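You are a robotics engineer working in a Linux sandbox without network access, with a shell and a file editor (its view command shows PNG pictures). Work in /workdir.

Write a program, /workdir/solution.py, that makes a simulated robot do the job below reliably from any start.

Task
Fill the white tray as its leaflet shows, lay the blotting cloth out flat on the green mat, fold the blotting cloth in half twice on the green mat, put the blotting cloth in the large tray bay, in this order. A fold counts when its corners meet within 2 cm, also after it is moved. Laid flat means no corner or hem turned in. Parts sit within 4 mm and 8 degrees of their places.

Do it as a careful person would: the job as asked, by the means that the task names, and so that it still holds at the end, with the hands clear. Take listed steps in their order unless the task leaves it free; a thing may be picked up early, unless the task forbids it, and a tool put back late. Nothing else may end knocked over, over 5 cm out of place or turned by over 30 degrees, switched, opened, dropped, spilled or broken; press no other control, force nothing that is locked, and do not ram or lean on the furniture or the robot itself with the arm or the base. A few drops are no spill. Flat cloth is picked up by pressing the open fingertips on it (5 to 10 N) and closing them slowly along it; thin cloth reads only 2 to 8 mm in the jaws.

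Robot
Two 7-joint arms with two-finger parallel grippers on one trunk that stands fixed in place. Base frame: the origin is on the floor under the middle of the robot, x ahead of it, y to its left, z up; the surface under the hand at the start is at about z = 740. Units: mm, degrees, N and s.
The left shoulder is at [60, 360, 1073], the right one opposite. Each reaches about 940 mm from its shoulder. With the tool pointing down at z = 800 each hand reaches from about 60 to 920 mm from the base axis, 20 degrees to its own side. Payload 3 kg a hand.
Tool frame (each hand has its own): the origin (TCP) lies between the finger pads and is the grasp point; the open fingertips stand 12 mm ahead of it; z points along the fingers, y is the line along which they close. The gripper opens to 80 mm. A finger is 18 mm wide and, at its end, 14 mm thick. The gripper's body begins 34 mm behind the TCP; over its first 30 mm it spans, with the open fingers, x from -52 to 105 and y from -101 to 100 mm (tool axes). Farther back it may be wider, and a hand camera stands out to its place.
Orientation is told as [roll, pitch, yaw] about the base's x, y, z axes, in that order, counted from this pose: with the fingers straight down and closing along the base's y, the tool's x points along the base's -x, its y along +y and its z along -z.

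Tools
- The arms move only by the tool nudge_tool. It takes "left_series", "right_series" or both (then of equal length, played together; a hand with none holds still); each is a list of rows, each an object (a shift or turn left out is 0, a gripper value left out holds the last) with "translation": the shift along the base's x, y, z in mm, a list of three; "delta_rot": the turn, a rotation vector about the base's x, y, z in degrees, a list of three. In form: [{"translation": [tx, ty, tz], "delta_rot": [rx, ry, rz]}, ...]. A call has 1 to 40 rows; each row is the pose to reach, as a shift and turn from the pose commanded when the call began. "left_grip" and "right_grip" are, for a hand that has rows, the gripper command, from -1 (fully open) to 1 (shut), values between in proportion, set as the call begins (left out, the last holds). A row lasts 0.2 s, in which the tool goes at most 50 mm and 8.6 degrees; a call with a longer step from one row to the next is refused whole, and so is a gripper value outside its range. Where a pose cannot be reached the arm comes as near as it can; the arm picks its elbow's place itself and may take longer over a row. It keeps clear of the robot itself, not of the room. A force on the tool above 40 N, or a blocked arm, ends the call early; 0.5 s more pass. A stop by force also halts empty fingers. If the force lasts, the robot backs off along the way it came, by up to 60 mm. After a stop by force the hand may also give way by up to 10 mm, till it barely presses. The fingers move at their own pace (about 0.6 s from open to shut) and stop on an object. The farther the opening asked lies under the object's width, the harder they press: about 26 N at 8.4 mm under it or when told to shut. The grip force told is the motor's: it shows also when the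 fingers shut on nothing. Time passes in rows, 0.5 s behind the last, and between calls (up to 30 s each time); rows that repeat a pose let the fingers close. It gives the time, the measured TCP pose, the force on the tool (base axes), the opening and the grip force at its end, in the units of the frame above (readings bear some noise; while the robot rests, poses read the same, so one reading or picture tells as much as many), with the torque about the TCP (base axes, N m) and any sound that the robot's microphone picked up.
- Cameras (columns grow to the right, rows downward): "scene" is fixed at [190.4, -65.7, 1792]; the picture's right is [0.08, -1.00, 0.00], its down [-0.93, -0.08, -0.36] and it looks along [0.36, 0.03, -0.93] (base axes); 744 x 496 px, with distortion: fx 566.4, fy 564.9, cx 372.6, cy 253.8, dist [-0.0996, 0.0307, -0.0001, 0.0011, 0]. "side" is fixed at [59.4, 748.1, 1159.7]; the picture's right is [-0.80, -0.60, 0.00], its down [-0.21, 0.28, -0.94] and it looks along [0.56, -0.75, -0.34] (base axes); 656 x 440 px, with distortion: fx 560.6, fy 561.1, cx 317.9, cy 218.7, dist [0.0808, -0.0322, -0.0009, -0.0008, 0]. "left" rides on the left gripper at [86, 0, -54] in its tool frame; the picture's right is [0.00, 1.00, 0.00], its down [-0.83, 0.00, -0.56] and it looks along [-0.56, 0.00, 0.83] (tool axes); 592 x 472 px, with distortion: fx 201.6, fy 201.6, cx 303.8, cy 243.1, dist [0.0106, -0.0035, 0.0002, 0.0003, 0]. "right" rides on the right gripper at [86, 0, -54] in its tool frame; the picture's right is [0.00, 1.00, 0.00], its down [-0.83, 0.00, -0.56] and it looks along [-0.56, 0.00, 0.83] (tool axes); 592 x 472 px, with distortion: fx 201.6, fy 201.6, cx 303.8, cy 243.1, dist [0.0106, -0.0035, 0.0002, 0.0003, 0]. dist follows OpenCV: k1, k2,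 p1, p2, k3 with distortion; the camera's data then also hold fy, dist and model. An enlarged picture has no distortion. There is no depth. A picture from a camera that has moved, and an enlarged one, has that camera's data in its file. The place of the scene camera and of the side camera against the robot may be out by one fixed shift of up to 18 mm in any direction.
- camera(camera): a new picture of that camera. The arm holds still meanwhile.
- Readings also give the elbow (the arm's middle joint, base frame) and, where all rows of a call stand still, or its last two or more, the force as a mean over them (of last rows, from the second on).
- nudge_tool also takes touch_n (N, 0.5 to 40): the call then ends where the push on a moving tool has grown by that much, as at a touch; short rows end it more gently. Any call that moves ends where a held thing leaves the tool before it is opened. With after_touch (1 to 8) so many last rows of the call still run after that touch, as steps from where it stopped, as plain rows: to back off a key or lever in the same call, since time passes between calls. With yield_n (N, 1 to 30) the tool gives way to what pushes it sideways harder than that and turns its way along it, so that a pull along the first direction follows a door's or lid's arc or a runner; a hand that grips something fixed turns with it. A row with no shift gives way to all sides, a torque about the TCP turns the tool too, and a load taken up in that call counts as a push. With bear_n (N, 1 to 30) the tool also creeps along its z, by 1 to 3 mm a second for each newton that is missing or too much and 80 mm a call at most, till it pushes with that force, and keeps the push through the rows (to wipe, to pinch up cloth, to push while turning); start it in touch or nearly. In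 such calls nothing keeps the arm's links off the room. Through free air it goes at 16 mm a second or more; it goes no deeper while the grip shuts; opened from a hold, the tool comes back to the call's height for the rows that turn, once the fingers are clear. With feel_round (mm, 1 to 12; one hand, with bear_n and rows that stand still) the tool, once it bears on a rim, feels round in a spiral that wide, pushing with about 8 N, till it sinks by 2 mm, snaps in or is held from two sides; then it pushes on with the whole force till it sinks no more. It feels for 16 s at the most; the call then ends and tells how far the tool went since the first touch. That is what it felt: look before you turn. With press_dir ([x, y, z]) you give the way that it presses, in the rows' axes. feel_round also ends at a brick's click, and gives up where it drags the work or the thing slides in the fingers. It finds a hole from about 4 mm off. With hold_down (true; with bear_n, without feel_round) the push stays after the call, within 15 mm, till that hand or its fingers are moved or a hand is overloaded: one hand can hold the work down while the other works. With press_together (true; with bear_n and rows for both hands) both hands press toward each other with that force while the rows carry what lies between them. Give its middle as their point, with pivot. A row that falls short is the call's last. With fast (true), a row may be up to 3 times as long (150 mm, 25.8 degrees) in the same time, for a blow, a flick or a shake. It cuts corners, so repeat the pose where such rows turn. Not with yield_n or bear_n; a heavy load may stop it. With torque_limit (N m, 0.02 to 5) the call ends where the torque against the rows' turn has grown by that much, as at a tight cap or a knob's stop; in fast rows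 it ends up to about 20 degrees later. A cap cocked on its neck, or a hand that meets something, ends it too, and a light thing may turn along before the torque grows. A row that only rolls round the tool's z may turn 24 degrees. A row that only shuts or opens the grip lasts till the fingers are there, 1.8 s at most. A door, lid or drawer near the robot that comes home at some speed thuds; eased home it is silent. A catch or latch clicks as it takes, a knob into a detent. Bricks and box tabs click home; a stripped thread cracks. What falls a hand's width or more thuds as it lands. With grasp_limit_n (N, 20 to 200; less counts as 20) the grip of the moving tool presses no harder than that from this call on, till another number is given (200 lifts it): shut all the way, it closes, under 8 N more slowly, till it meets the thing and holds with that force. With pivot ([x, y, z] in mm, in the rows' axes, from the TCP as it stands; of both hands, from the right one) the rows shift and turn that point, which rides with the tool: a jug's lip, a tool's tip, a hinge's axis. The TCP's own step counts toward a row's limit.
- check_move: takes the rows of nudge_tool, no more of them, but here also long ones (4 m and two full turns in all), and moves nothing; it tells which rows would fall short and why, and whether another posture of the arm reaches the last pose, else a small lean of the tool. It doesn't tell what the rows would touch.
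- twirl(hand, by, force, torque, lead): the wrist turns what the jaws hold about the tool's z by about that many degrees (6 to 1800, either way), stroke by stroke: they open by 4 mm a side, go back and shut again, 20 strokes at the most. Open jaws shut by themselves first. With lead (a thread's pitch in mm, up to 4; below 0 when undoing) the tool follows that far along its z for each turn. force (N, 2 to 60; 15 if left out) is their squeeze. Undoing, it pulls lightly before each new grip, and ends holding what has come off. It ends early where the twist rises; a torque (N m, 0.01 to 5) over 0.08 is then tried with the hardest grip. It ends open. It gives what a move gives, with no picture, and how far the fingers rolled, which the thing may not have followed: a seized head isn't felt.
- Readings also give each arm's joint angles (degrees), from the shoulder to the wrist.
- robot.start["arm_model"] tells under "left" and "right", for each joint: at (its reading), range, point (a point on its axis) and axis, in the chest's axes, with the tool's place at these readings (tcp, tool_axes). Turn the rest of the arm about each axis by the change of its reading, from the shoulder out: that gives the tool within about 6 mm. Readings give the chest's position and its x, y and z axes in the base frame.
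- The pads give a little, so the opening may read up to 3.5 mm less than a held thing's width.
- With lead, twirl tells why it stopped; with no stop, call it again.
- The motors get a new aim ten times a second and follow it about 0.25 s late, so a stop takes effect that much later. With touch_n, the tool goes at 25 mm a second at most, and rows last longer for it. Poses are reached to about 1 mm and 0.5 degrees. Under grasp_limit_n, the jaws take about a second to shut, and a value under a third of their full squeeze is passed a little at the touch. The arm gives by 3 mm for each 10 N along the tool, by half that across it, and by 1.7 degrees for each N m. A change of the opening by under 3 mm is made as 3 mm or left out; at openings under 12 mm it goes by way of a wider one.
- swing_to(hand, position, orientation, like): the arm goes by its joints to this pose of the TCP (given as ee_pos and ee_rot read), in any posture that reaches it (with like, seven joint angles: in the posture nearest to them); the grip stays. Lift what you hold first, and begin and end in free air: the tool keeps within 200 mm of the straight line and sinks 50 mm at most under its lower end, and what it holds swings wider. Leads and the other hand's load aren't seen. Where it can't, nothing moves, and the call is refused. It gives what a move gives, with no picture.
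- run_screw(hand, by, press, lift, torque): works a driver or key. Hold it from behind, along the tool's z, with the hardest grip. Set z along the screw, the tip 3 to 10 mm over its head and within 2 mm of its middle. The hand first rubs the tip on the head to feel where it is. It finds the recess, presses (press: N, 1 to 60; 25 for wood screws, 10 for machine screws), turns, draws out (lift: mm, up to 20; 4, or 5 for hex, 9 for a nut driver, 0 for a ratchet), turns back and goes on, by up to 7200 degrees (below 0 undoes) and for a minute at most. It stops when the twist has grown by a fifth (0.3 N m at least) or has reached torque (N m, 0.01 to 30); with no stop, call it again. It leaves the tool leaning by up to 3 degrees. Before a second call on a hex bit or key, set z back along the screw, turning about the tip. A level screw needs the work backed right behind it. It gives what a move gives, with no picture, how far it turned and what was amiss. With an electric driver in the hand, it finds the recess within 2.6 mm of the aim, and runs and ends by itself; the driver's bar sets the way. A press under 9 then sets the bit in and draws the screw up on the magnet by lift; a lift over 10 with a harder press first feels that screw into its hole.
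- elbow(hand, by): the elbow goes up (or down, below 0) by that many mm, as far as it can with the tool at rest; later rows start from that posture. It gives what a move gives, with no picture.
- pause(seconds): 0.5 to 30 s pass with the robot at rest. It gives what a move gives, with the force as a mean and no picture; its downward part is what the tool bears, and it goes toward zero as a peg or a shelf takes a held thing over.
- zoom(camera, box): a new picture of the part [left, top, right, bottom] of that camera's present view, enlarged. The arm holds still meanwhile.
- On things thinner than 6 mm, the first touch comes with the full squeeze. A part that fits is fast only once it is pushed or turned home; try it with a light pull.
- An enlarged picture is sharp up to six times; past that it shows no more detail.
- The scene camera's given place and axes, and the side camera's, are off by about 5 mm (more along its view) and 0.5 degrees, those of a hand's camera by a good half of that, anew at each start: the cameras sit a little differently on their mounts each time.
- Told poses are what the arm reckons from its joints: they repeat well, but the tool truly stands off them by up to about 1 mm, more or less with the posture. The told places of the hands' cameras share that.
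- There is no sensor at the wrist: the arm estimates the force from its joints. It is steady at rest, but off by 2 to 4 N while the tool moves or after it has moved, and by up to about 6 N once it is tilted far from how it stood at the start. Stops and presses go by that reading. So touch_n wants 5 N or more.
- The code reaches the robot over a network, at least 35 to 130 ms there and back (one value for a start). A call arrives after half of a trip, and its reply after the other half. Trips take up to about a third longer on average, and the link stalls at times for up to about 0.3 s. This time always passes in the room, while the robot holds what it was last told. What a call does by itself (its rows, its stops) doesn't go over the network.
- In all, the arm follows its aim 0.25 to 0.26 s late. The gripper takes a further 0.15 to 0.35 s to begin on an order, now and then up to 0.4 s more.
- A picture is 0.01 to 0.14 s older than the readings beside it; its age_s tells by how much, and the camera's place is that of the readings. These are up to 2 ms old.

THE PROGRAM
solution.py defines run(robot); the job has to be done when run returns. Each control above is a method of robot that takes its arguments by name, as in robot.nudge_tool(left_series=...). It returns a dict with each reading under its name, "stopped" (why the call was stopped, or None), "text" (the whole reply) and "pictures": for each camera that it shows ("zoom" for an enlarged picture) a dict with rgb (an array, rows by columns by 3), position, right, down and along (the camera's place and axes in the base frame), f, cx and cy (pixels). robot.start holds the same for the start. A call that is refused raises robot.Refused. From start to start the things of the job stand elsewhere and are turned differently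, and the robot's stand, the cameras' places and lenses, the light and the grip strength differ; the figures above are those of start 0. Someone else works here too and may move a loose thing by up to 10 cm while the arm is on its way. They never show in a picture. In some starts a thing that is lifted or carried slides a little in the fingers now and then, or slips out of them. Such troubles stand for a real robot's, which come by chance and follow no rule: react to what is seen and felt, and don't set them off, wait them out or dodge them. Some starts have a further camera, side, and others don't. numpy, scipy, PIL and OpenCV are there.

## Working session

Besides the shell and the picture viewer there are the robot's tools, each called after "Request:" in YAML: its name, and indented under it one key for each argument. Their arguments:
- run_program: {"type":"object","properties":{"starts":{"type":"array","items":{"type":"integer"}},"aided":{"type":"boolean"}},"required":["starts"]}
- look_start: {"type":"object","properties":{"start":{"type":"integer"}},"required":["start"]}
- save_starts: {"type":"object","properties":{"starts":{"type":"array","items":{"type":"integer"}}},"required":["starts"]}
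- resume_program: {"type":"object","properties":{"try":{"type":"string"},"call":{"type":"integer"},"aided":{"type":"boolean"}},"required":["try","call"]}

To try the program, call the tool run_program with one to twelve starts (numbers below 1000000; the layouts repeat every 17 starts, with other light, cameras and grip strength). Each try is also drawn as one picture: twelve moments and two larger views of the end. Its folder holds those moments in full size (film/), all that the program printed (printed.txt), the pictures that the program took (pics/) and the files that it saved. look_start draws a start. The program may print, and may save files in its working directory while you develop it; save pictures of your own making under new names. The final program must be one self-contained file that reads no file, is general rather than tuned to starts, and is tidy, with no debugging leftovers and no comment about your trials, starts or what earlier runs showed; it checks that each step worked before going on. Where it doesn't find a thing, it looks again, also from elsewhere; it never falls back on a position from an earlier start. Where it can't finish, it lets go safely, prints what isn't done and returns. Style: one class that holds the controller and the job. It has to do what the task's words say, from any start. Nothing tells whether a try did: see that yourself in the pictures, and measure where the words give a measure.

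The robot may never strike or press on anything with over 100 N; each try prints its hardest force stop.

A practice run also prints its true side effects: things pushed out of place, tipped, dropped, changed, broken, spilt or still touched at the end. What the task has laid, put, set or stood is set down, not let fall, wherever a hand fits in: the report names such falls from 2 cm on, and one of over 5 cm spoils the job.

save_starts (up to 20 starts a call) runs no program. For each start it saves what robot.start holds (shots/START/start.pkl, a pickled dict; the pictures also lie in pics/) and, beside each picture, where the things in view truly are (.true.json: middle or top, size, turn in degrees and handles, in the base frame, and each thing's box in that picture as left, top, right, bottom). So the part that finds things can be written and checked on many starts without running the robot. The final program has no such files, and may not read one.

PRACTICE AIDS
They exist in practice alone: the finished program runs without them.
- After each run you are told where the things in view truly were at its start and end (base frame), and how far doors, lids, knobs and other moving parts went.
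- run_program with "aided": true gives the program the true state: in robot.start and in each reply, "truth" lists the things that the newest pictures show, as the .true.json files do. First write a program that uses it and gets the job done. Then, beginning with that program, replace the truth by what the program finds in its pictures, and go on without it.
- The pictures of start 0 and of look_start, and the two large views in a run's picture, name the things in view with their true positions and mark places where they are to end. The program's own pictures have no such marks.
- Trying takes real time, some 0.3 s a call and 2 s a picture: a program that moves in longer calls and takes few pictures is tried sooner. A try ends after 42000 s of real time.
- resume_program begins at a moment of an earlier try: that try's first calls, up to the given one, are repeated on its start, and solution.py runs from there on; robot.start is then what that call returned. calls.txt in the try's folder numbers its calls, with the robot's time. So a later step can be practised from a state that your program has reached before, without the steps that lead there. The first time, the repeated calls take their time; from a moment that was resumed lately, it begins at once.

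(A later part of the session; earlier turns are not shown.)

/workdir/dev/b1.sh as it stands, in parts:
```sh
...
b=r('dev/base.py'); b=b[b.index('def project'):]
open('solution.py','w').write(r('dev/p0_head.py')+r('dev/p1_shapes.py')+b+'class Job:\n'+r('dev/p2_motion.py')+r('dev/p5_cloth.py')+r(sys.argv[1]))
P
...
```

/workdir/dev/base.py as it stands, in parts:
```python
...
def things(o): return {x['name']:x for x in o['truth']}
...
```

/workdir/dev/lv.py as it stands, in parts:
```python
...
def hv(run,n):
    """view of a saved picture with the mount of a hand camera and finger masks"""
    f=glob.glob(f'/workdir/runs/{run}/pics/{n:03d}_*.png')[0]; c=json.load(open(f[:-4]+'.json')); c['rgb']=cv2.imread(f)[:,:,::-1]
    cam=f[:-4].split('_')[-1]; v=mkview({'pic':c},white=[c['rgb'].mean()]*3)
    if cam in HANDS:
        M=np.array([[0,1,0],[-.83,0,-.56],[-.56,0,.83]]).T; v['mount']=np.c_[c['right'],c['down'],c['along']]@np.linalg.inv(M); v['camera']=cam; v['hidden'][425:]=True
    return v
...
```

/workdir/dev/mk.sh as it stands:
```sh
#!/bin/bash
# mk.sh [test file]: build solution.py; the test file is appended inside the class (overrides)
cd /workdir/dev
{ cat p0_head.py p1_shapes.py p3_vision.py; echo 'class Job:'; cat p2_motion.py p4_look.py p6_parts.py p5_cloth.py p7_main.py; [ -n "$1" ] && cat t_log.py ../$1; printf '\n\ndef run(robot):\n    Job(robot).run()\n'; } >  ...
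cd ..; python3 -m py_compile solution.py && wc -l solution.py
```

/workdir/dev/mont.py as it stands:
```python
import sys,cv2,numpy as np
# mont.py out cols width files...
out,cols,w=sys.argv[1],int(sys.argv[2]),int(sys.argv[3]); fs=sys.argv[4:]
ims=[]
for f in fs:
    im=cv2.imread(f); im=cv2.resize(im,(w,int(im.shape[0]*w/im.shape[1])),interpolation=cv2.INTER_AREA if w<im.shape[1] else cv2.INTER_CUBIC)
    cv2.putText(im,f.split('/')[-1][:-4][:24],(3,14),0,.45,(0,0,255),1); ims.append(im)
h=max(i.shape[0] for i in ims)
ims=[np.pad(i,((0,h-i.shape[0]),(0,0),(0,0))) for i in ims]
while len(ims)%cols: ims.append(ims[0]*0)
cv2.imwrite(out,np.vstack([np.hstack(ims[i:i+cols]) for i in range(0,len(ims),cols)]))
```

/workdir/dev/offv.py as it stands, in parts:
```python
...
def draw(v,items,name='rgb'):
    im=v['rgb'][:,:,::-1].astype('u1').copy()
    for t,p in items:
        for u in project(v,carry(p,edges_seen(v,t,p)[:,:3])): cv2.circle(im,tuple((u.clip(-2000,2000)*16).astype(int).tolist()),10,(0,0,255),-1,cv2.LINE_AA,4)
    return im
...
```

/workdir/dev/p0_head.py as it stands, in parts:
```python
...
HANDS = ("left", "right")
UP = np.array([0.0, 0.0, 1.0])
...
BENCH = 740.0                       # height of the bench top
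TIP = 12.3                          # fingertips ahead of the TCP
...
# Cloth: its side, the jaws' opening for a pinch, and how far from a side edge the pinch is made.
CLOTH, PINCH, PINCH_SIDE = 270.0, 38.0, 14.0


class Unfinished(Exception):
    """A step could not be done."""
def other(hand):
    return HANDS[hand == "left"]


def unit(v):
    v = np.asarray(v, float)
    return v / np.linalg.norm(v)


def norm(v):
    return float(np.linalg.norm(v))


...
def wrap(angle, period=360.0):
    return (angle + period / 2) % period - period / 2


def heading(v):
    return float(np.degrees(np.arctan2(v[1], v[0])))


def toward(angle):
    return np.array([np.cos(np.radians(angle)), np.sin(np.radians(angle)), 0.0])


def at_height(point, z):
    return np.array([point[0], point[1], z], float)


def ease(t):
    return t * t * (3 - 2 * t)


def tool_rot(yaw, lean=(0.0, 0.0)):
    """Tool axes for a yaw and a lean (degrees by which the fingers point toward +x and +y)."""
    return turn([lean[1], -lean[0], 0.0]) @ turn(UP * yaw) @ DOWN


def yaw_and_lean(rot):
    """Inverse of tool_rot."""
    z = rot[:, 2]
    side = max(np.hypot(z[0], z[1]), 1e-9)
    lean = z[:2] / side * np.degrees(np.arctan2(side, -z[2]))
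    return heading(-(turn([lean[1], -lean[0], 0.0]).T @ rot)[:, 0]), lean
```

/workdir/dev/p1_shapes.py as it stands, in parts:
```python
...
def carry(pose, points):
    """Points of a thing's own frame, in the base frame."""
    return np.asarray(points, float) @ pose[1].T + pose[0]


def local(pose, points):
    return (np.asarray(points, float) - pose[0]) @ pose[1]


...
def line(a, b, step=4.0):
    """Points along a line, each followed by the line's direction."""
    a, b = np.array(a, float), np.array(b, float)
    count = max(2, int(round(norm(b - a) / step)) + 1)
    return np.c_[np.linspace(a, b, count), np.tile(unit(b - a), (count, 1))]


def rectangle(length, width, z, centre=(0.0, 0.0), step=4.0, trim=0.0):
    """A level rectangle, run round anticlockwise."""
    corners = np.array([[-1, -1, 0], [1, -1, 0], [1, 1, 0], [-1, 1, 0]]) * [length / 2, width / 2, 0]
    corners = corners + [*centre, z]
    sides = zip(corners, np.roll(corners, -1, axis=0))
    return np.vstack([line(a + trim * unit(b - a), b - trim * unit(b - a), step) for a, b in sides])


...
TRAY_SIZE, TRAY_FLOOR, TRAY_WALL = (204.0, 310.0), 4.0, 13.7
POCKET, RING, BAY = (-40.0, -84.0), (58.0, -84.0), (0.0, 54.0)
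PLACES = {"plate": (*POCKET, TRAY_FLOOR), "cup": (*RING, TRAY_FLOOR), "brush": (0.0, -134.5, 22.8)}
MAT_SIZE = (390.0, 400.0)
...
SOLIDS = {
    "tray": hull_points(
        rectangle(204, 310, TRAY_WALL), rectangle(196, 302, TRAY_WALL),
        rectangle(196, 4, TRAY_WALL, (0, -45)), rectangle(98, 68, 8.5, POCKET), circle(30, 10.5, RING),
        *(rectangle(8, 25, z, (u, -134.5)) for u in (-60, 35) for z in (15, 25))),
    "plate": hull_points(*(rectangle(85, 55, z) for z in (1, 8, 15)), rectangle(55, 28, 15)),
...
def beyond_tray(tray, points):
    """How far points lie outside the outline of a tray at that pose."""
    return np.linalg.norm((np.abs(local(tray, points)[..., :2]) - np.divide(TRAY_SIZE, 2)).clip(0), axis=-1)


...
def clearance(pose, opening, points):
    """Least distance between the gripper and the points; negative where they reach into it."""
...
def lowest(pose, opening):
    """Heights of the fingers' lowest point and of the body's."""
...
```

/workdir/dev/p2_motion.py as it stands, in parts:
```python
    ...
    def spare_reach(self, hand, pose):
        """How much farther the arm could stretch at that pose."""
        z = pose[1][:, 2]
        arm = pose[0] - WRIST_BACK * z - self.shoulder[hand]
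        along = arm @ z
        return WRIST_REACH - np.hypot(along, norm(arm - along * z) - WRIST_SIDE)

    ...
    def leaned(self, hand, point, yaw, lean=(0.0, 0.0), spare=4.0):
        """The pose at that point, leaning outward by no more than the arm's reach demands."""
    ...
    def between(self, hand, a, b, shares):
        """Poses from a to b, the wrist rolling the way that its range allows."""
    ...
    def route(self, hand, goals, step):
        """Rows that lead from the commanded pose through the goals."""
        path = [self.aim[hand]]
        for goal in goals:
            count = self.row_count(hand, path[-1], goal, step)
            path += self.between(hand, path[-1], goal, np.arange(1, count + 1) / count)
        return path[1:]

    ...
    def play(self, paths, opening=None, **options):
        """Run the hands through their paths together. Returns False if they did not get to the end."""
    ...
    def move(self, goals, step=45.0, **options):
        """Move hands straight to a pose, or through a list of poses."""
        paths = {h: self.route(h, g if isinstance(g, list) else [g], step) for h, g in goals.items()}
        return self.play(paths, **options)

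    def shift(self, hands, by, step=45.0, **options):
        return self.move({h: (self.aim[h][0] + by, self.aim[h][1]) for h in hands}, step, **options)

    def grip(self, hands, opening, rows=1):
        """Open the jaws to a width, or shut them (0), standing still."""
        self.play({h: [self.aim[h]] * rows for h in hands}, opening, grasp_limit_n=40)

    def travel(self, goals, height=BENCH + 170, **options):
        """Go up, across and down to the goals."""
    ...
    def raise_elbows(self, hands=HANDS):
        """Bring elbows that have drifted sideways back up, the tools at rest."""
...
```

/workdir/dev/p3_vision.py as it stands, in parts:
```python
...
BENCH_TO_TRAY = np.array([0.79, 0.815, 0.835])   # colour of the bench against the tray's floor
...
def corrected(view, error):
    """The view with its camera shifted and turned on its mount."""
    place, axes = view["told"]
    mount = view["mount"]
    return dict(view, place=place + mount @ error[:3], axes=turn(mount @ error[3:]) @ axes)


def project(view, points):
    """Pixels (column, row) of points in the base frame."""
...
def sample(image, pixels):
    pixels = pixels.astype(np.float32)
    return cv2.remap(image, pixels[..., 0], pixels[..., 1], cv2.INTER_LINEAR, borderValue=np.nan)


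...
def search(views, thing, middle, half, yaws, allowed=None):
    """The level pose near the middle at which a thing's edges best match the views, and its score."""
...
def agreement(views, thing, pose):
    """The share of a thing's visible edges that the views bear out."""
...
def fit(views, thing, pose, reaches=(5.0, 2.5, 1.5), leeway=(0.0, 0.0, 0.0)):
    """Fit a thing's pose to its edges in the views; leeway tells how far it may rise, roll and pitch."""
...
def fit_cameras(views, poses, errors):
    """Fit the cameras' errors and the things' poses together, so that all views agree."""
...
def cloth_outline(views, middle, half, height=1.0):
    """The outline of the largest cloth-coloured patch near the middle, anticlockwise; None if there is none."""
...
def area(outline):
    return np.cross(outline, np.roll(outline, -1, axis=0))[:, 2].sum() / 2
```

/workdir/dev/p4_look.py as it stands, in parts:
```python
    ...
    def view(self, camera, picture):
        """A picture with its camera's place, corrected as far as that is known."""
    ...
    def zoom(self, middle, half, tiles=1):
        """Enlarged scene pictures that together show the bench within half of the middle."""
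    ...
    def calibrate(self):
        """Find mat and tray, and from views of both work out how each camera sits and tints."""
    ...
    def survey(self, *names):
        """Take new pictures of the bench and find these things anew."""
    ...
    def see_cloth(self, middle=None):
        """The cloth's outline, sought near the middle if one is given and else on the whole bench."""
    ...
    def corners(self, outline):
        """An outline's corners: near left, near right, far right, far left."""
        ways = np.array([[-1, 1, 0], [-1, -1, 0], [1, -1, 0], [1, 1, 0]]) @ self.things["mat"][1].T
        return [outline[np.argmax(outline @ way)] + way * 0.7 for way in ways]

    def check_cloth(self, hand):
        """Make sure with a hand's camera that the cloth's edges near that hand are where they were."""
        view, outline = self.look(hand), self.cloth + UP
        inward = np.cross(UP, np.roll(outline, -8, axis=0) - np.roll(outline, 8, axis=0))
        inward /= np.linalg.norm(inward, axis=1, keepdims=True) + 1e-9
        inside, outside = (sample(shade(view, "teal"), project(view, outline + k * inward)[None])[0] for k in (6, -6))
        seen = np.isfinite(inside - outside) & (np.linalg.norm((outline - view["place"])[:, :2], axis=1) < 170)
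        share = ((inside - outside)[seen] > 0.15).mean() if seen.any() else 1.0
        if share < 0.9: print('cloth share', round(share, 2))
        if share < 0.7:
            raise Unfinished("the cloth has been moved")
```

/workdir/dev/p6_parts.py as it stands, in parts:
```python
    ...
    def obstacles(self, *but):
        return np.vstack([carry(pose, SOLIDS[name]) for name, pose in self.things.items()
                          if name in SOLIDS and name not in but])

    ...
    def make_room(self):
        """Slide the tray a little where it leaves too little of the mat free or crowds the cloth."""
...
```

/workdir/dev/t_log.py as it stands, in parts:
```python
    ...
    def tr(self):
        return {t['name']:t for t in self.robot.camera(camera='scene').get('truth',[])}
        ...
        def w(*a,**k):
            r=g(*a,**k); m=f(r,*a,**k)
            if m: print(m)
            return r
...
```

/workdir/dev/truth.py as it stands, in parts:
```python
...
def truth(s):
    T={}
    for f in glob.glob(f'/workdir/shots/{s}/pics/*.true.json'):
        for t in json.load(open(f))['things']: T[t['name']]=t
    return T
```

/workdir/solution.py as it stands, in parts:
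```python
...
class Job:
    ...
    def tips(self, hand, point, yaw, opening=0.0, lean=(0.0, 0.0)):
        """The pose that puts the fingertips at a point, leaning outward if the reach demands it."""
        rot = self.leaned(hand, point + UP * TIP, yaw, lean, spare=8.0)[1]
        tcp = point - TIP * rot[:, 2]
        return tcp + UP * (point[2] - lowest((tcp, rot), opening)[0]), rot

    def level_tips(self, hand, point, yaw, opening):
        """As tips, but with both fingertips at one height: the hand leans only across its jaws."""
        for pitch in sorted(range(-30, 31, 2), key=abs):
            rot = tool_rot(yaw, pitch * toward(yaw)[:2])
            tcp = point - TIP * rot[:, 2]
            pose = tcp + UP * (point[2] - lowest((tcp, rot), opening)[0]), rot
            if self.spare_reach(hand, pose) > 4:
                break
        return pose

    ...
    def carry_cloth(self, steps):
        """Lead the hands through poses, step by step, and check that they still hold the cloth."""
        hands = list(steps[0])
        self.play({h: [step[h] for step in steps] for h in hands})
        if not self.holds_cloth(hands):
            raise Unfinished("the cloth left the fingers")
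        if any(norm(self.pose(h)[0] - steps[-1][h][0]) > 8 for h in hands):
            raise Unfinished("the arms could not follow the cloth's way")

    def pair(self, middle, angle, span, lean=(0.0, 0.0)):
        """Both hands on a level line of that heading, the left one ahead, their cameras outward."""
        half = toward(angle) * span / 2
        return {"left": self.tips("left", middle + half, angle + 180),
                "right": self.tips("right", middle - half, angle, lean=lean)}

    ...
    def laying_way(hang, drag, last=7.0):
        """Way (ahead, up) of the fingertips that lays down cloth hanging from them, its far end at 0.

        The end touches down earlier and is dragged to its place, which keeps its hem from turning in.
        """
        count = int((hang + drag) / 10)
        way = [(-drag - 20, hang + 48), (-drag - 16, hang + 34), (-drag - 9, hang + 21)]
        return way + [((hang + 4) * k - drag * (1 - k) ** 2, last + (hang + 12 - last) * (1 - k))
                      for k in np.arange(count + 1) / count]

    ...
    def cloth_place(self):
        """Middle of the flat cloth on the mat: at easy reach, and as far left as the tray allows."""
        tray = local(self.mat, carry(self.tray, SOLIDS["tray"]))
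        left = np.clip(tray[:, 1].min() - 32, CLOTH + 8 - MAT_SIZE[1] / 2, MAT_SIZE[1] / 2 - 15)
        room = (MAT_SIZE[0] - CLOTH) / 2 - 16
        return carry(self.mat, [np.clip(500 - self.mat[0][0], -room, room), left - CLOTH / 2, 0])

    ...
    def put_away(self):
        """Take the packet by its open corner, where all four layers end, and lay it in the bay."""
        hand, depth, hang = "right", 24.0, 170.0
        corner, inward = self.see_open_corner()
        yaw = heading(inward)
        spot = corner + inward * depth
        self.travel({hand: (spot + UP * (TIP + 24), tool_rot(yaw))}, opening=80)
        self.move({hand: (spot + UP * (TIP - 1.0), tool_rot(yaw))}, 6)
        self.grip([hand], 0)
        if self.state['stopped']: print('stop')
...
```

View /tmp/m.png

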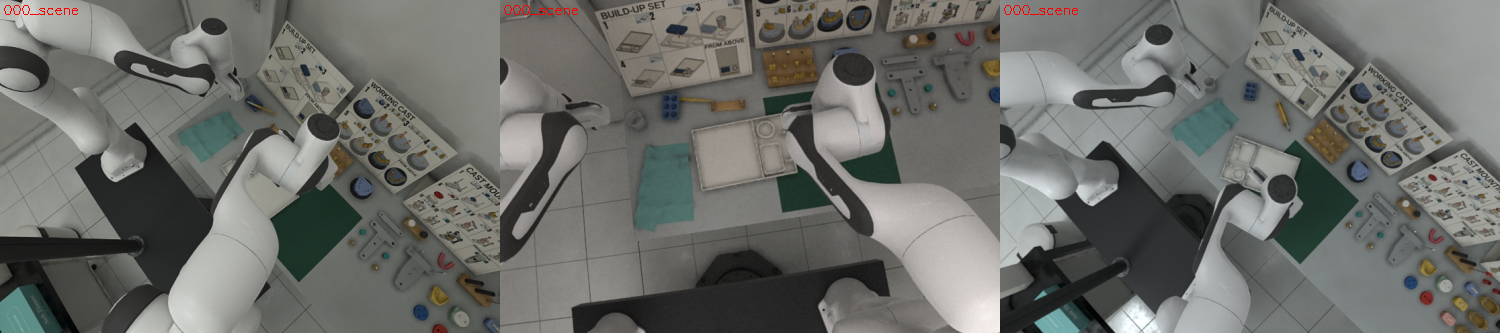

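```bash
cd /workdir
cat > dev/p5_cloth.py <<'E'

    # ---------------------------------------------------------------- holding cloth

    def tips(self, hand, point, yaw, opening=0.0, lean=(0.0, 0.0)):
        """The pose that puts the fingertips at a point, leaning outward if the reach demands it."""
        rot = self.leaned(hand, point + UP * TIP, yaw, lean, spare=8.0)[1]
        tcp = point - TIP * rot[:, 2]
        return tcp + UP * (point[2] - lowest((tcp, rot), opening)[0]), rot

    def level_tips(self, hand, point, yaw, opening):
        """As tips, but with both fingertips at one height: the hand leans only across its jaws."""
        for pitch in sorted(range(-30, 31, 2), key=abs):
            rot = tool_rot(yaw, pitch * toward(yaw)[:2])
            tcp = point - TIP * rot[:, 2]
            pose = tcp + UP * (point[2] - lowest((tcp, rot), opening)[0]), rot
            if self.spare_reach(hand, pose) > 4:
                break
        return pose

    def press_on_cloth(self, poses, opening, depth):
        """Bring open fingertips over their poses, see that the cloth is still there, and press them down."""
        for hand, (point, rot) in poses.items():
            if not self.travel({hand: (point + UP * 24, rot)}, opening=opening):
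                raise Unfinished("the hands did not get to the cloth")
        for hand in poses:
            self.check_cloth(hand)
        self.move({h: (point - UP * depth, rot) for h, (point, rot) in poses.items()}, step=7)

    def shut_on_cloth(self, hands):
        self.grip(hands, 0)
        self.grip(hands, 0)
        if not self.holds_cloth(hands):
            raise Unfinished("the cloth was not caught")

    def pinch_line(self, right, left):
        """Pinch one layer of cloth with both hands, near the ends of a line across it."""
        along = unit(left - right)
        poses = {"right": self.level_tips("right", right + along * PINCH_SIDE, heading(along), PINCH),
                 "left": self.level_tips("left", left - along * PINCH_SIDE, heading(-along), PINCH)}
        self.press_on_cloth(poses, PINCH, 3.5)
        self.shut_on_cloth(HANDS)

    def holds_cloth(self, hands):
        return all(self.width(hand) > 0.8 for hand in hands)

    def carry_cloth(self, steps):
        """Lead the hands through poses, step by step, and check that they still hold the cloth."""
        hands = list(steps[0])
        self.play({h: [step[h] for step in steps] for h in hands})
        if not self.holds_cloth(hands):
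            raise Unfinished("the cloth left the fingers")
        if any(norm(self.pose(h)[0] - steps[-1][h][0]) > 8 for h in hands):
            raise Unfinished("the arms could not follow the cloth's way")

    def pair(self, middle, angle, span, lean=(0.0, 0.0)):
        """Both hands on a level line of that heading, the left one ahead, their cameras outward."""
        half = toward(angle) * span / 2
        return {"left": self.tips("left", middle + half, angle + 180),
                "right": self.tips("right", middle - half, angle, lean=lean)}

    @staticmethod
    def laying_way(hang, drag, last=7.0):
        """Way (ahead, up) of the fingertips that lays down cloth hanging from them, its far end at 0.

        The end touches down earlier and is dragged to its place, which keeps its hem from turning in.
        """
        count = int((hang + drag) / 10)
        way = [(-drag - 20, hang + 48), (-drag - 16, hang + 34), (-drag - 9, hang + 21)]
        return way + [((hang + 4) * k - drag * (1 - k) ** 2, last + (hang + 12 - last) * (1 - k))
                      for k in np.arange(count + 1) / count]

    # ---------------------------------------------------------------- laying the cloth out

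    def cloth_place(self):
        """Middle of the flat cloth on the mat: at easy reach, and as far left as the tray allows."""
        mat = self.things["mat"]
        tray = local(mat, carry(self.things["tray"], SOLIDS["tray"]))
        left = np.clip(tray[:, 1].min() - 32, CLOTH + 8 - MAT_SIZE[1] / 2, MAT_SIZE[1] / 2 - 15)
        room = (MAT_SIZE[0] - CLOTH) / 2 - 16
        return carry(mat, [np.clip(500 - mat[0][0], -room, room), left - CLOTH / 2, 0])

    def lay_out(self, right, left):
        """Lift the cloth by the edge between two corners and lay it on the mat, away from the robot."""
        angle = heading(left - right)
        inward = toward(angle + 90) * (PINCH / 2 + 5)
        self.pinch_line(right + inward, left + inward)
        hang, span = CLOTH - PINCH - 5, CLOTH - 2 * PINCH_SIDE + 2
        held = {h: at_height(carry(self.aim[h], [0, 0, TIP]), BENCH + 6) for h in HANDS}
        first_span, forward = norm(held["left"] - held["right"]), max(0.0, 510 - held["right"][0])
        lean, steps = np.array([5, 18]) * (angle < 45), []
        for k in ease(np.arange(1, 25) / 24):
            turned, width = angle + (90 - angle) * k, first_span + (span - first_span) * min(1, 3 * k)
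            middle = held["right"] + toward(turned) * width / 2 + [forward * k, 0, (hang + 85) * k]
            steps.append(self.pair(middle, turned, width, lean * min(1, 6 * k, 2 - 2 * k)))
        self.carry_cloth(steps)
        self.raise_elbows()
        ahead, beside = self.things["mat"][1].T[:2]
        square, touch = heading(beside), self.cloth_place() - ahead * CLOTH / 2
        way = [touch + ahead * s + UP * z for s, z in self.laying_way(hang, min(100.0, touch[0] - 290))]
        over = at_height(way[0], middle[2])
        self.carry_cloth([self.pair(middle + (over - middle) * [k ** 2, k, k], 90 + (square - 90) * k, span)
                          for k in ease(np.arange(1, 25) / 24)])
        self.raise_elbows()
        self.carry_cloth([self.pair(point, square, span) for point in [(over + way[0]) / 2] + way])
        self.shift(HANDS, -UP * 8, 4)
        self.grip(HANDS, PINCH, 3)
        self.move({h: (self.aim[h][0] + ahead * 12 + beside * out, self.aim[h][1])
                   for h, out in zip(HANDS, (5, -5))}, 5)
        self.shift(HANDS, UP * 50, 15)

    # ---------------------------------------------------------------- folding

    @staticmethod
    def end_grasp(edge, along):
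        """The pose that takes both layers at a strip's end: one finger on them, one on the mat beyond."""
        tilt = np.degrees(1.15 / (END_PINCH + 14.5))
        return edge + along * (END_PINCH / 2 - 4) + UP * TIP, tool_rot(heading(along) + 270, along[:2] * tilt)

    def strip_place(self, middle, beside):
        """Where the middle of the strip's open edge is to lie, so that a hand fits at its left end."""
        mat, ahead, points = self.things["mat"], np.cross(beside, UP), self.obstacles()
        nearest = max(410.0, mat[0][0] - MAT_SIZE[0] / 2 + 55)

        def cost(place):
            left, right = place + beside * (CLOTH / 2 + 4), place - beside * (CLOTH / 2 + 4)
            gap = min(beyond_tray(self.things["tray"], line(left, left + ahead * CLOTH / 2)[:, :3]).min() - 3,
                      clearance(self.end_grasp(left + ahead * CLOTH / 4, -beside), END_PINCH, points))
            over = -MAT_SIZE[1] / 2 - local(mat, right)[1]
            return (5 * max(0, 6 - gap) + max(0, over + 25) * 0.3 + max(0, over + 8)
                    + 0.05 * abs((place - middle) @ beside) + 0.08 * abs(place[0] - nearest - 10))

        return min((middle + ahead * (x - middle[0]) + beside * y
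                    for x in nearest + np.arange(-20, 51, 10) for y in range(-40, 31, 2)), key=cost)

    def fold_across(self):
        """First fold: both hands lift the cloth's middle line and lay it down away from the robot."""
        near_left, near_right, far_right, far_left = self.corners(self.cloth)
        left, right = (near_left + far_left) / 2, (near_right + far_right) / 2
        angle = heading(left - right)
        left, right = self.edge_point(left, toward(angle)), self.edge_point(right, -toward(angle))
        self.pinch_line(right, left)
        middle, span = (left + right) / 2, norm(left - right) - 2 * PINCH_SIDE
        hang, (ahead, beside) = (CLOTH - PINCH) / 2, self.things["mat"][1].T[:2]
        place, square = self.strip_place(middle, beside), heading(beside)
        way = [place + ahead * s + UP * z for s, z in self.laying_way(hang, 20, 9) + [(hang + 10, 6)]]
        rise = way[0] - middle
        self.carry_cloth([self.pair(middle + rise * [k ** 3, k ** 3, k] + UP * 6 * (1 - k),
                                    angle + (square - angle) * k ** 3, span) for k in ease(np.arange(1, 15) / 14)]
                         + [self.pair(point, square, span) for point in way])
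        self.grip(HANDS, 24, 3)
        self.move({h: [(self.aim[h][0] + ahead * s + UP * z, self.aim[h][1]) for s, z in ((18, 8), (30, 45))]
                   for h in HANDS}, 12)

    def take_end(self, hand, edge, along):
        """Take both layers at the strip's end: the finger on the mat pushes them against the other."""
        self.press_on_cloth({hand: self.end_grasp(edge, along)}, END_PINCH, 5)
        point, rot = self.aim[hand]
        self.play({hand: [(point + along * (END_PINCH / 2 - 2) * k, rot) for k in (0.1, 0.45, 0.8, 1, 1, 1)]},
                  0, grasp_limit_n=40)
        self.shut_on_cloth([hand])

    # ---------------------------------------------------------------- putting the cloth away

    def put_away(self):
        """Take the packet by its open corner, where all four layers end, and lay it in the bay."""
        hand, depth, hang, tray = "right", 24.0, 170.0, self.things["tray"]
        _, corner, _, opposite = self.corners(self.cloth)
        inward = unit(opposite - corner)
        yaw, spot = heading(inward), corner + inward * depth
        self.press_on_cloth({hand: (spot + UP * TIP, tool_rot(yaw))}, 80, 1)
        self.shut_on_cloth([hand])
        self.carry_cloth([{hand: self.tips(hand, spot + inward * 80 * k * k + UP * (4 + (hang + 75) * k), yaw)}
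                          for k in ease(np.arange(1, 17) / 16)])
        bay, parts, options = carry(tray, [*BAY, TRAY_FLOOR]), self.obstacles("tray"), []
        for angle in heading(tray[1][:, 0]) + np.array([45, 135, 225, 315]):
            end, touch = bay - toward(angle) * (95 - depth), bay + toward(angle) * 100
            pose = self.tips(hand, end + UP * 6, angle)
            roll = abs(self.roll(hand, end, angle))
            options.append((abs(wrap(angle - yaw)) + 10 * max(0, roll - 130)
                            + 30 * norm(yaw_and_lean(pose[1])[1])
                            + 50 * max(0, 8 - clearance(pose, 60, parts)), angle, end, touch))
        _, angle, end, touch = min(options, key=lambda option: option[0])
        over = self.tips(hand, at_height(touch, BENCH + hang + 79), angle)
        steps = [{hand: pose} for pose in self.between(hand, self.aim[hand], over, ease(np.arange(1, 21) / 20))]
        steps += [{hand: self.tips(hand, touch + UP * (hang + z), angle)} for z in (65, 45, 28, 20)]
        self.carry_cloth(steps)
        self.carry_cloth([{hand: self.tips(hand, touch + (end - touch) * k + UP * (6 + (hang + 14) * (1 - k) ** 1.25), angle)}
                          for k in np.arange(1, 21) / 20])
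        self.grip([hand], 64, 4)
        self.shift([hand], UP * 45, 15)
        self.grip([hand], 0)
        self.move({hand: [self.tips(hand, end + toward(angle) * s + UP * z, angle)
                          for s, z in ((50, 40), (50, 7), (-22, 6), (-22, 50))]}, 8)
E
python3 - <<'E'
def sub(f,a,b,cnt=1):
    s=open(f).read(); assert a in s,(f,a); open(f,'w').write(s.replace(a,b,cnt))
sub('dev/p0_head.py','CLOTH, PINCH, PINCH_SIDE = 270.0, 38.0, 14.0','CLOTH, PINCH, PINCH_SIDE = 270.0, 38.0, 14.0\nEND_PINCH = 46.0                    # opening for taking two layers at a strip\'s end')
sub('dev/p4_look.py','    def check_cloth(','''    def edge_point(self, point, outward):
        """Where a finger's width of the cloth ends, going outward along a line through the point."""
        offsets = self.cloth - point
        return point + outward * (offsets[np.abs(offsets @ np.cross(UP, outward)) < 10] @ outward).max()

    def check_cloth(''')
E
cat >> dev/t_log.py <<'E'
    def rep(self,tag):
        """truth of the cloth after see_cloth"""
        import pickle
        t=self.tr().get('blotting cloth'); C=np.array(t['own_corners'],float); D=np.linalg.norm(C[:,None]-C,axis=2); K=np.array(self.corners(self.cloth))
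        self.kept=getattr(self,'kept',[])+[(tag,self.cloth,t)]; pickle.dump((self.kept,self.things,self.errors,self.white),open('kept.pkl','wb'))
        I=lambda a:str(np.round(a).astype(int).tolist()).replace(' ','')
        seen=I([norm(K[i]-K[i-1]) for i in range(4)])
        if tag=='flat': print(tag,t['lies_open'],seen,round(area(self.cloth)/270**2,3),'z',t['top_z'])
        elif tag=='strip': print(tag,I(C[0]-C[3]) if D[0,3]<D[0,1] else I(C[0]-C[1]),I(C[1]-C[2]) if D[0,3]<D[0,1] else I(C[3]-C[2]),seen)
        else: print(tag,round(D.max()),I(C-[*C.mean(0)[:2],BENCH]),seen,t['top_z'])
E
cat > dev/t_f3.py <<'E'
    def fold_over(self):
        V=self.V; hand='right'
        nl,nr,fr,fl=self.corners(self.cloth); left,right=(nl+fl)/2,(nr+fr)/2; along=unit(right-left); yaw=heading(along)+270
        left,right=self.edge_point(left,-along),self.edge_point(right,along)
        self.take_end(hand,left,along); print('w',self.width(hand))
        start=left+along*(END_PINCH-6)+UP*4; held=END_PINCH-4; L=norm(right-left)
        if V['mode']=='F':
            end=right-along*(held+V['back'])+UP*V['low']; d=norm((end-start)[:2]); h=V['arc']
            way=[(0,4),(3,14),(h*.4,h*.62),(h*.8,h*.92),(h*1.3,h),(d-h*1.1,h),(d-h*.55,h*.8),(d-8,V['low']+10),(d,V['low'])]
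            self.carry_cloth([{hand:p} for p in self.route(hand,[self.tips(hand,at_height(start+along*s,BENCH+z),yaw) for s,z in way],10)])
            p,r=self.aim[hand]
            self.play({hand:[(p+along*V['go']*k,r) for k in (.2,.6,1,1,1,1)]},V['open'],grasp_limit_n=40)
            self.shift([hand],UP*50,12)
        else:
            hang=L-held; free=left+along*90
            way=[free+along*s+UP*z for s,z in self.laying_way(hang,60)]
            half=L/2-held; way=[w for w in way if w[2]-BENCH>half+4]
            rise=way[0]-start
            self.carry_cloth([{hand:self.tips(hand,start+rise*[k,k,k]+along*60*np.sin(np.pi*k),yaw)} for k in ease(np.arange(1,21)/20)]+[{hand:self.tips(hand,w,yaw)} for w in way])
            o=cloth_outline(self.zoom(free,130),free,150); keep,self.cloth=self.cloth,o; got=self.edge_point(free,-along); print('free',round((got-free)@along)); self.cloth=keep
            a=way[-1]; end=got+along*(held+V['back'])+UP*V['low']
            self.carry_cloth([{hand:self.tips(hand,a+(end-a)*[k**.8,k**.8,k**1.2],yaw)} for k in np.arange(1,15)/14])
            p,r=self.aim[hand]
            self.play({hand:[(p-along*V['go']*k,r) for k in (.2,.6,1,1,1,1)]},V['open'],grasp_limit_n=40)
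            self.shift([hand],UP*50,12)
        return (left+right)/2
    def run(self):
        import traceback
        g=np.random.default_rng(); c=lambda *a:a[g.integers(len(a))]
        self.V=dict(mode='F',arc=45,low=8,back=2,open=70,go=24); print(*self.V.values())
        try:
            self.calibrate(); self.survey('tray','leaflet','rest',*PLACES); self.see_cloth(); self.make_room(); self.survey('tray')
            K=self.corners(self.see_cloth()); self.lay_out(K[1],K[2]); self.see_cloth(self.cloth_place()); self.rep('flat')
            self.fold_across(); self.see_cloth(self.cloth_place()); self.rep('strip')
            self.see_cloth(self.fold_over()); self.rep('packet')
        except Exception as e:
            print(traceback.format_exc()[-400:] if not isinstance(e,Unfinished) else e)
E
bash dev/mk.sh dev/t_f3.py
```

```text
1333 solution.py
```

Request:
run_program:
  starts: [0]
  aided: true

```text
start 0: the program ran to its end; ended at 99 s after 62 calls; force stops 0; side effects: none; picture: runs/042_start0/film.png
truly, at the start (base frame, mm): build-up tray middle [523.0, 42.0, 752.0], turned 110.0 degrees; welled mixing plate middle [729.0, 245.0, 747.0], turned 1.0 degrees; rinsing cup middle [709.0, 353.0, 765.0], turned -118.0 degrees; build-up brush middle [740.0, 14.0, 763.0], turned -89.0 degrees; blotting cloth middle [522.0, 296.0, 742.0], its own corners [[376.0, 333.0, 741.0], [398.0, 206.0, 741.0], [655.0, 198.0, 741.0], [606.0, 227.0, 752.0]], 59% lying open; green mat top [555.0, -255.0, 740.0], turned -90.0 degrees; large tray bay top [472.0, 24.0, 744.0], turned 110.0 degrees; premolar section middle [800.0, -103.0, 762.0], turned -90.0 degrees; premolar die middle [800.0, -144.0, 760.0], turned -90.0 degrees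; wooden brush rest middle [739.0, 27.0, 752.0], turned -89.0 degrees; incisor section middle [801.0, -186.0, 763.0], turned -90.0 degrees; molar die middle [800.0, -228.0, 760.0], turned -90.0 degrees; double molar section middle [845.0, -102.0, 762.0], turned -90.0 degrees; canine die middle [845.0, -144.0, 760.0], turned -90.0 degrees; single molar section middle [845.0, -186.0, 762.0], turned -90.0 degrees
truly, at the end (base frame, mm): build-up tray middle [523.0, 42.0, 752.0], turned 110.0 degrees; welled mixing plate middle [729.0, 245.0, 747.0], turned 1.0 degrees; rinsing cup middle [709.0, 353.0, 765.0], turned -118.0 degrees; build-up brush middle [740.0, 14.0, 763.0], turned -89.0 degrees; blotting cloth middle [522.0, 296.0, 742.0], its own corners [[376.0, 333.0, 741.0], [398.0, 206.0, 741.0], [655.0, 198.0, 741.0], [606.0, 227.0, 752.0]], 59% lying open; green mat top [555.0, -255.0, 740.0], turned -90.0 degrees; large tray bay top [472.0, 24.0, 744.0], turned 110.0 degrees
F 45 8 2 70 24
the mat and the tray were not found
```

```bash
cd /workdir; ls runs/042_start0/pics | grep png | head -14 | tr '\n' ' '; P=runs/042_start0/pics; python3 dev/mont.py /tmp/m.png 3 420 $(ls $P/*.png | grep -v 000_ | head -9)
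```

```text
000_left.png 000_right.png 000_scene.png 000_side.png 002_scene.png 004_left.png 007_left.png 009_left.png 013_right.png 016_right.png 018_right.png 021_zoom.png 022_zoom.png 023_scene.png 
```

View /tmp/m.png

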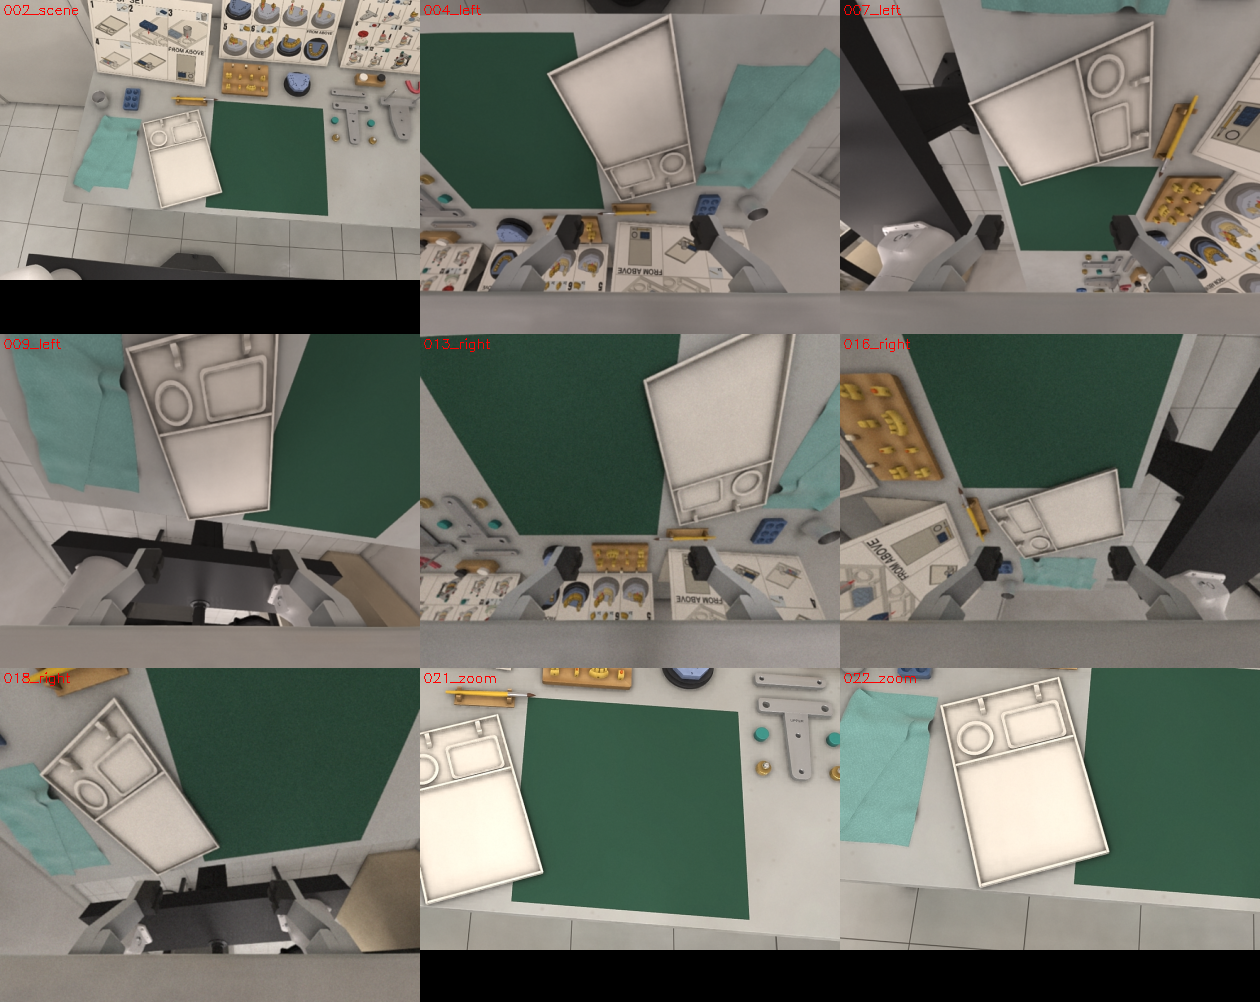

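```bash
cd /workdir; cat > /tmp/c1.py <<'E'
exec(open('/workdir/dev/lv.py').read())
np.set_printoptions(suppress=True,precision=2)
run=sys.argv[1]
ns=sorted(int(f.split('/')[-1][:3]) for f in glob.glob(f'/workdir/runs/{run}/pics/*.png') if not f.split('/')[-1].startswith('000'))
scene=hv(run,ns[0]); V=[hv(run,n) for n in ns[1:9]]
mat = search([scene], "mat", np.array([550, -200, BENCH]), (280, 550), range(-4, 5))[1]
poses = {"mat": fit([scene], "mat", mat, (12, 5, 3)),"tray": search([scene], "tray", mat[0] + [0, 250, 0], (280, 450), range(0, 360, 3))[1]}
print({k:(p[0],heading(p[1][:,0])) for k,p in poses.items()})
tray = search(V[:1], "tray", poses["tray"][0], 50, heading(poses["tray"][1][:, 0]) + np.arange(-3, 4))[1]
shift = tray[0] - poses["tray"][0]; print(shift)
E={c:np.zeros(6) for c in ('scene','left','right')}; E['scene'][:3]=shift
errors, poses = fit_cameras(V, {"mat": (poses["mat"][0] + shift, poses["mat"][1]), "tray": tray}, E)
V = [corrected(view, errors[view["camera"]]) for view in V]
print(errors,{k:(p[0],heading(p[1][:,0])) for k,p in poses.items()})
print([(v['camera'],round(agreement([v],'tray',poses['tray']),2)) for v in V])
print(sample(V[-1]['rgb'],project(V[-1],carry(poses['tray'],rectangle(100,100,4,BAY)[:,:3]))[None])[0].mean(0))
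cv2.imwrite('/tmp/m.png',draw(V[-1],[('tray',poses['tray'])]))
E
python3 /tmp/c1.py 042_start0
```

```text
{'mat': (array([ 573.56, -239.22,  740.  ]), 0.10805299530957131), 'tray': (array([502.,   0., 740.]), -158.99999999999997)}
[-10. -26.   0.]
{'scene': array([  2.88, -34.2 ,  -8.2 ,   0.63,   0.65,   0.22]), 'left': array([ 2.75, -1.8 , -4.9 , -0.04,  0.2 , -0.55]), 'right': array([ 3.65,  0.18, -4.7 , -0.09, -0.14, -0.11])} {'mat': (array([ 555.45, -255.26,  740.  ]), 0.3446653673204664), 'tray': (array([489.1 , -25.41, 740.  ]), -160.08602935743335)}
[('left', np.float64(0.45)), ('left', np.float64(0.44)), ('left', np.float64(0.44)), ('right', np.float64(0.38)), ('right', np.float64(0.41)), ('right', np.float64(0.41)), ('scene', np.float64(0.28)), ('scene', np.float64(0.38))]
[148.09 160.19 142.23]
```

```bash
cd /workdir; cat > /tmp/c2.py <<'E'
exec(open('/workdir/dev/lv.py').read())
np.set_printoptions(suppress=True,precision=2)
for run in sys.argv[1:]:
    T=truth(int(run.split('start')[1])%17); t0=time.time()
    ns=sorted(int(f.split('/')[-1][:3]) for f in glob.glob(f'/workdir/runs/{run}/pics/*.png') if not f.split('/')[-1].startswith('000'))
    scene=hv(run,ns[0]); views=[hv(run,n) for n in ns[1:9]]
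    told = search([scene], "mat", np.array([550, -200, BENCH]), (280, 550), range(-4, 5))[1]
    told = fit([scene], "mat", told, (12, 6, 3, 2), leeway=(20,0,0)); middle=at_height(told[0],BENCH)
    mat = fit(views[3:6],"mat",search(views[3:4], "mat", middle, 50, range(-2,3))[1])
    sc,tray = search(views[:1], "tray", middle+[-20,280,0], 160, range(0,360,2))
    E={c:np.zeros(6) for c in ('scene','left','right')}; E['scene'][:3]=mat[0]-told[0]; e0=E['scene'][:3].copy()
    errors, poses = fit_cameras(views, {"mat": mat, "tray": tray}, E)
    V = [corrected(view, errors[view["camera"]]) for view in views]; tr=T['build-up tray']
    ring=carry(poses['tray'],rectangle(204+50,310+50,0)[:,:3]); ring=ring[local(poses['mat'],ring)[:,1]>215]
    def med(v,p): return np.nanmedian(sample(v['rgb'],project(v,p)[None])[0],axis=0)
    fl=carry(poses['tray'],rectangle(100,100,4,BAY)[:,:3])
    def bench(v):
        c=sample(v['rgb'],project(v,ring)[None])[0]; c=c[np.isfinite(c[:,0])]; return np.median(c[c[:,0]>.8*c[:,1]],axis=0)
    print(run,round(sc,2),e0.round(),errors['scene'][:3].round(),(poses['tray'][0][:2]-tr['centre'][:2]).round(1),round(wrap(heading(poses['tray'][1][:,0])-tr['yaw']),1),[round(agreement([v for v in V if v['camera']==c],'tray',poses['tray']),2).item() for c in E],*[bench(v)/med(v,fl)/BENCH_TO_TRAY for v in (V[0],V[3],V[-1])],round(time.time()-t0))
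E
python3 /tmp/c2.py 042_start0 041_start23 041_start3 041_start5 041_start8 041_start13 041_start7 040_start32 039_start1 039_start6 039_start15
```

```text
042_start0 0.51 [-10. -22. -18.] [  2. -16. -15.] [-0.5  0. ] -0.2 [0.91, 0.97, 0.88] [0.83 0.83 0.81] [0.87 0.87 0.86] [0.9  0.88 0.87] 3
041_start23 0.54 [ -1. -19.  -4.] [ -4. -15. -10.] [0.5 0.3] -0.1 [1.0, 0.97, 0.97] [0.9  0.9  0.91] [0.91 0.91 0.91] [0.9 0.9 0.9] 3
041_start3 0.61 [-16.   5. -15.] [ -3.  13. -14.] [0.4 0.1] 0.3 [1.0, 0.99, 0.92] [0.83 0.83 0.82] [0.91 0.91 0.9 ] [0.9  0.9  0.89] 3
041_start5 0.45 [-12.  23. -12.] [ -8.  17. -10.] [ 0.8 -0.3] -0.4 [1.0, 0.97, 0.88] [0.77 0.76 0.76] [0.86 0.85 0.86] [0.89 0.88 0.88] 3
041_start8 0.25 [ -1. -20.  -1.] [ 19. -30.   4.] [55.  52.5] 90.5 [0.5, 0.45, 0.44] [1.29 1.25 1.21] [1.19 1.15 1.13] [1.2  1.16 1.13] 3
041_start13 0.5 [ 3.  2. -3.] [ 4. -3. -5.] [0.4 0.4] 0.5 [1.0, 0.97, 0.84] [0.92 0.92 0.92] [0.89 0.89 0.9 ] [0.91 0.92 0.92] 3
041_start7 0.43 [-6.  3. -8.] [ -5.   6. -10.] [ 0.1 -0.5] 0.4 [1.0, 0.99, 0.93] [0.81 0.81 0.81] [0.92 0.92 0.92] [0.9 0.9 0.9] 3
040_start32 0.67 [-15.  21.  -2.] [-2. 16. -3.] [ 0.7 -0.4] 0.6 [1.0, 0.98, 0.82] [0.81 0.81 0.8 ] [0.85 0.84 0.84] [0.88 0.87 0.88] 3
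039_start1 0.59 [-10.   4.  -8.] [ -3.  11. -12.] [-0.3 -1.2] 0.0 [1.0, 1.0, 0.9] [0.82 0.82 0.81] [0.92 0.92 0.91] [0.91 0.9  0.89] 3
039_start6 0.49 [-7. 24.  2.] [-5. 11.  2.] [ 0.  -0.4] -0.4 [0.97, 0.98, 0.93] [0.94 0.94 0.93] [0.92 0.91 0.91] [0.92 0.91 0.91] 3
039_start15 0.61 [-7. -5. -9.] [-11.  -6. -12.] [0.  0.3] 0.9 [0.96, 0.97, 0.97] [0.84 0.84 0.84] [0.88 0.87 0.87] [0.9 0.9 0.9] 3
```

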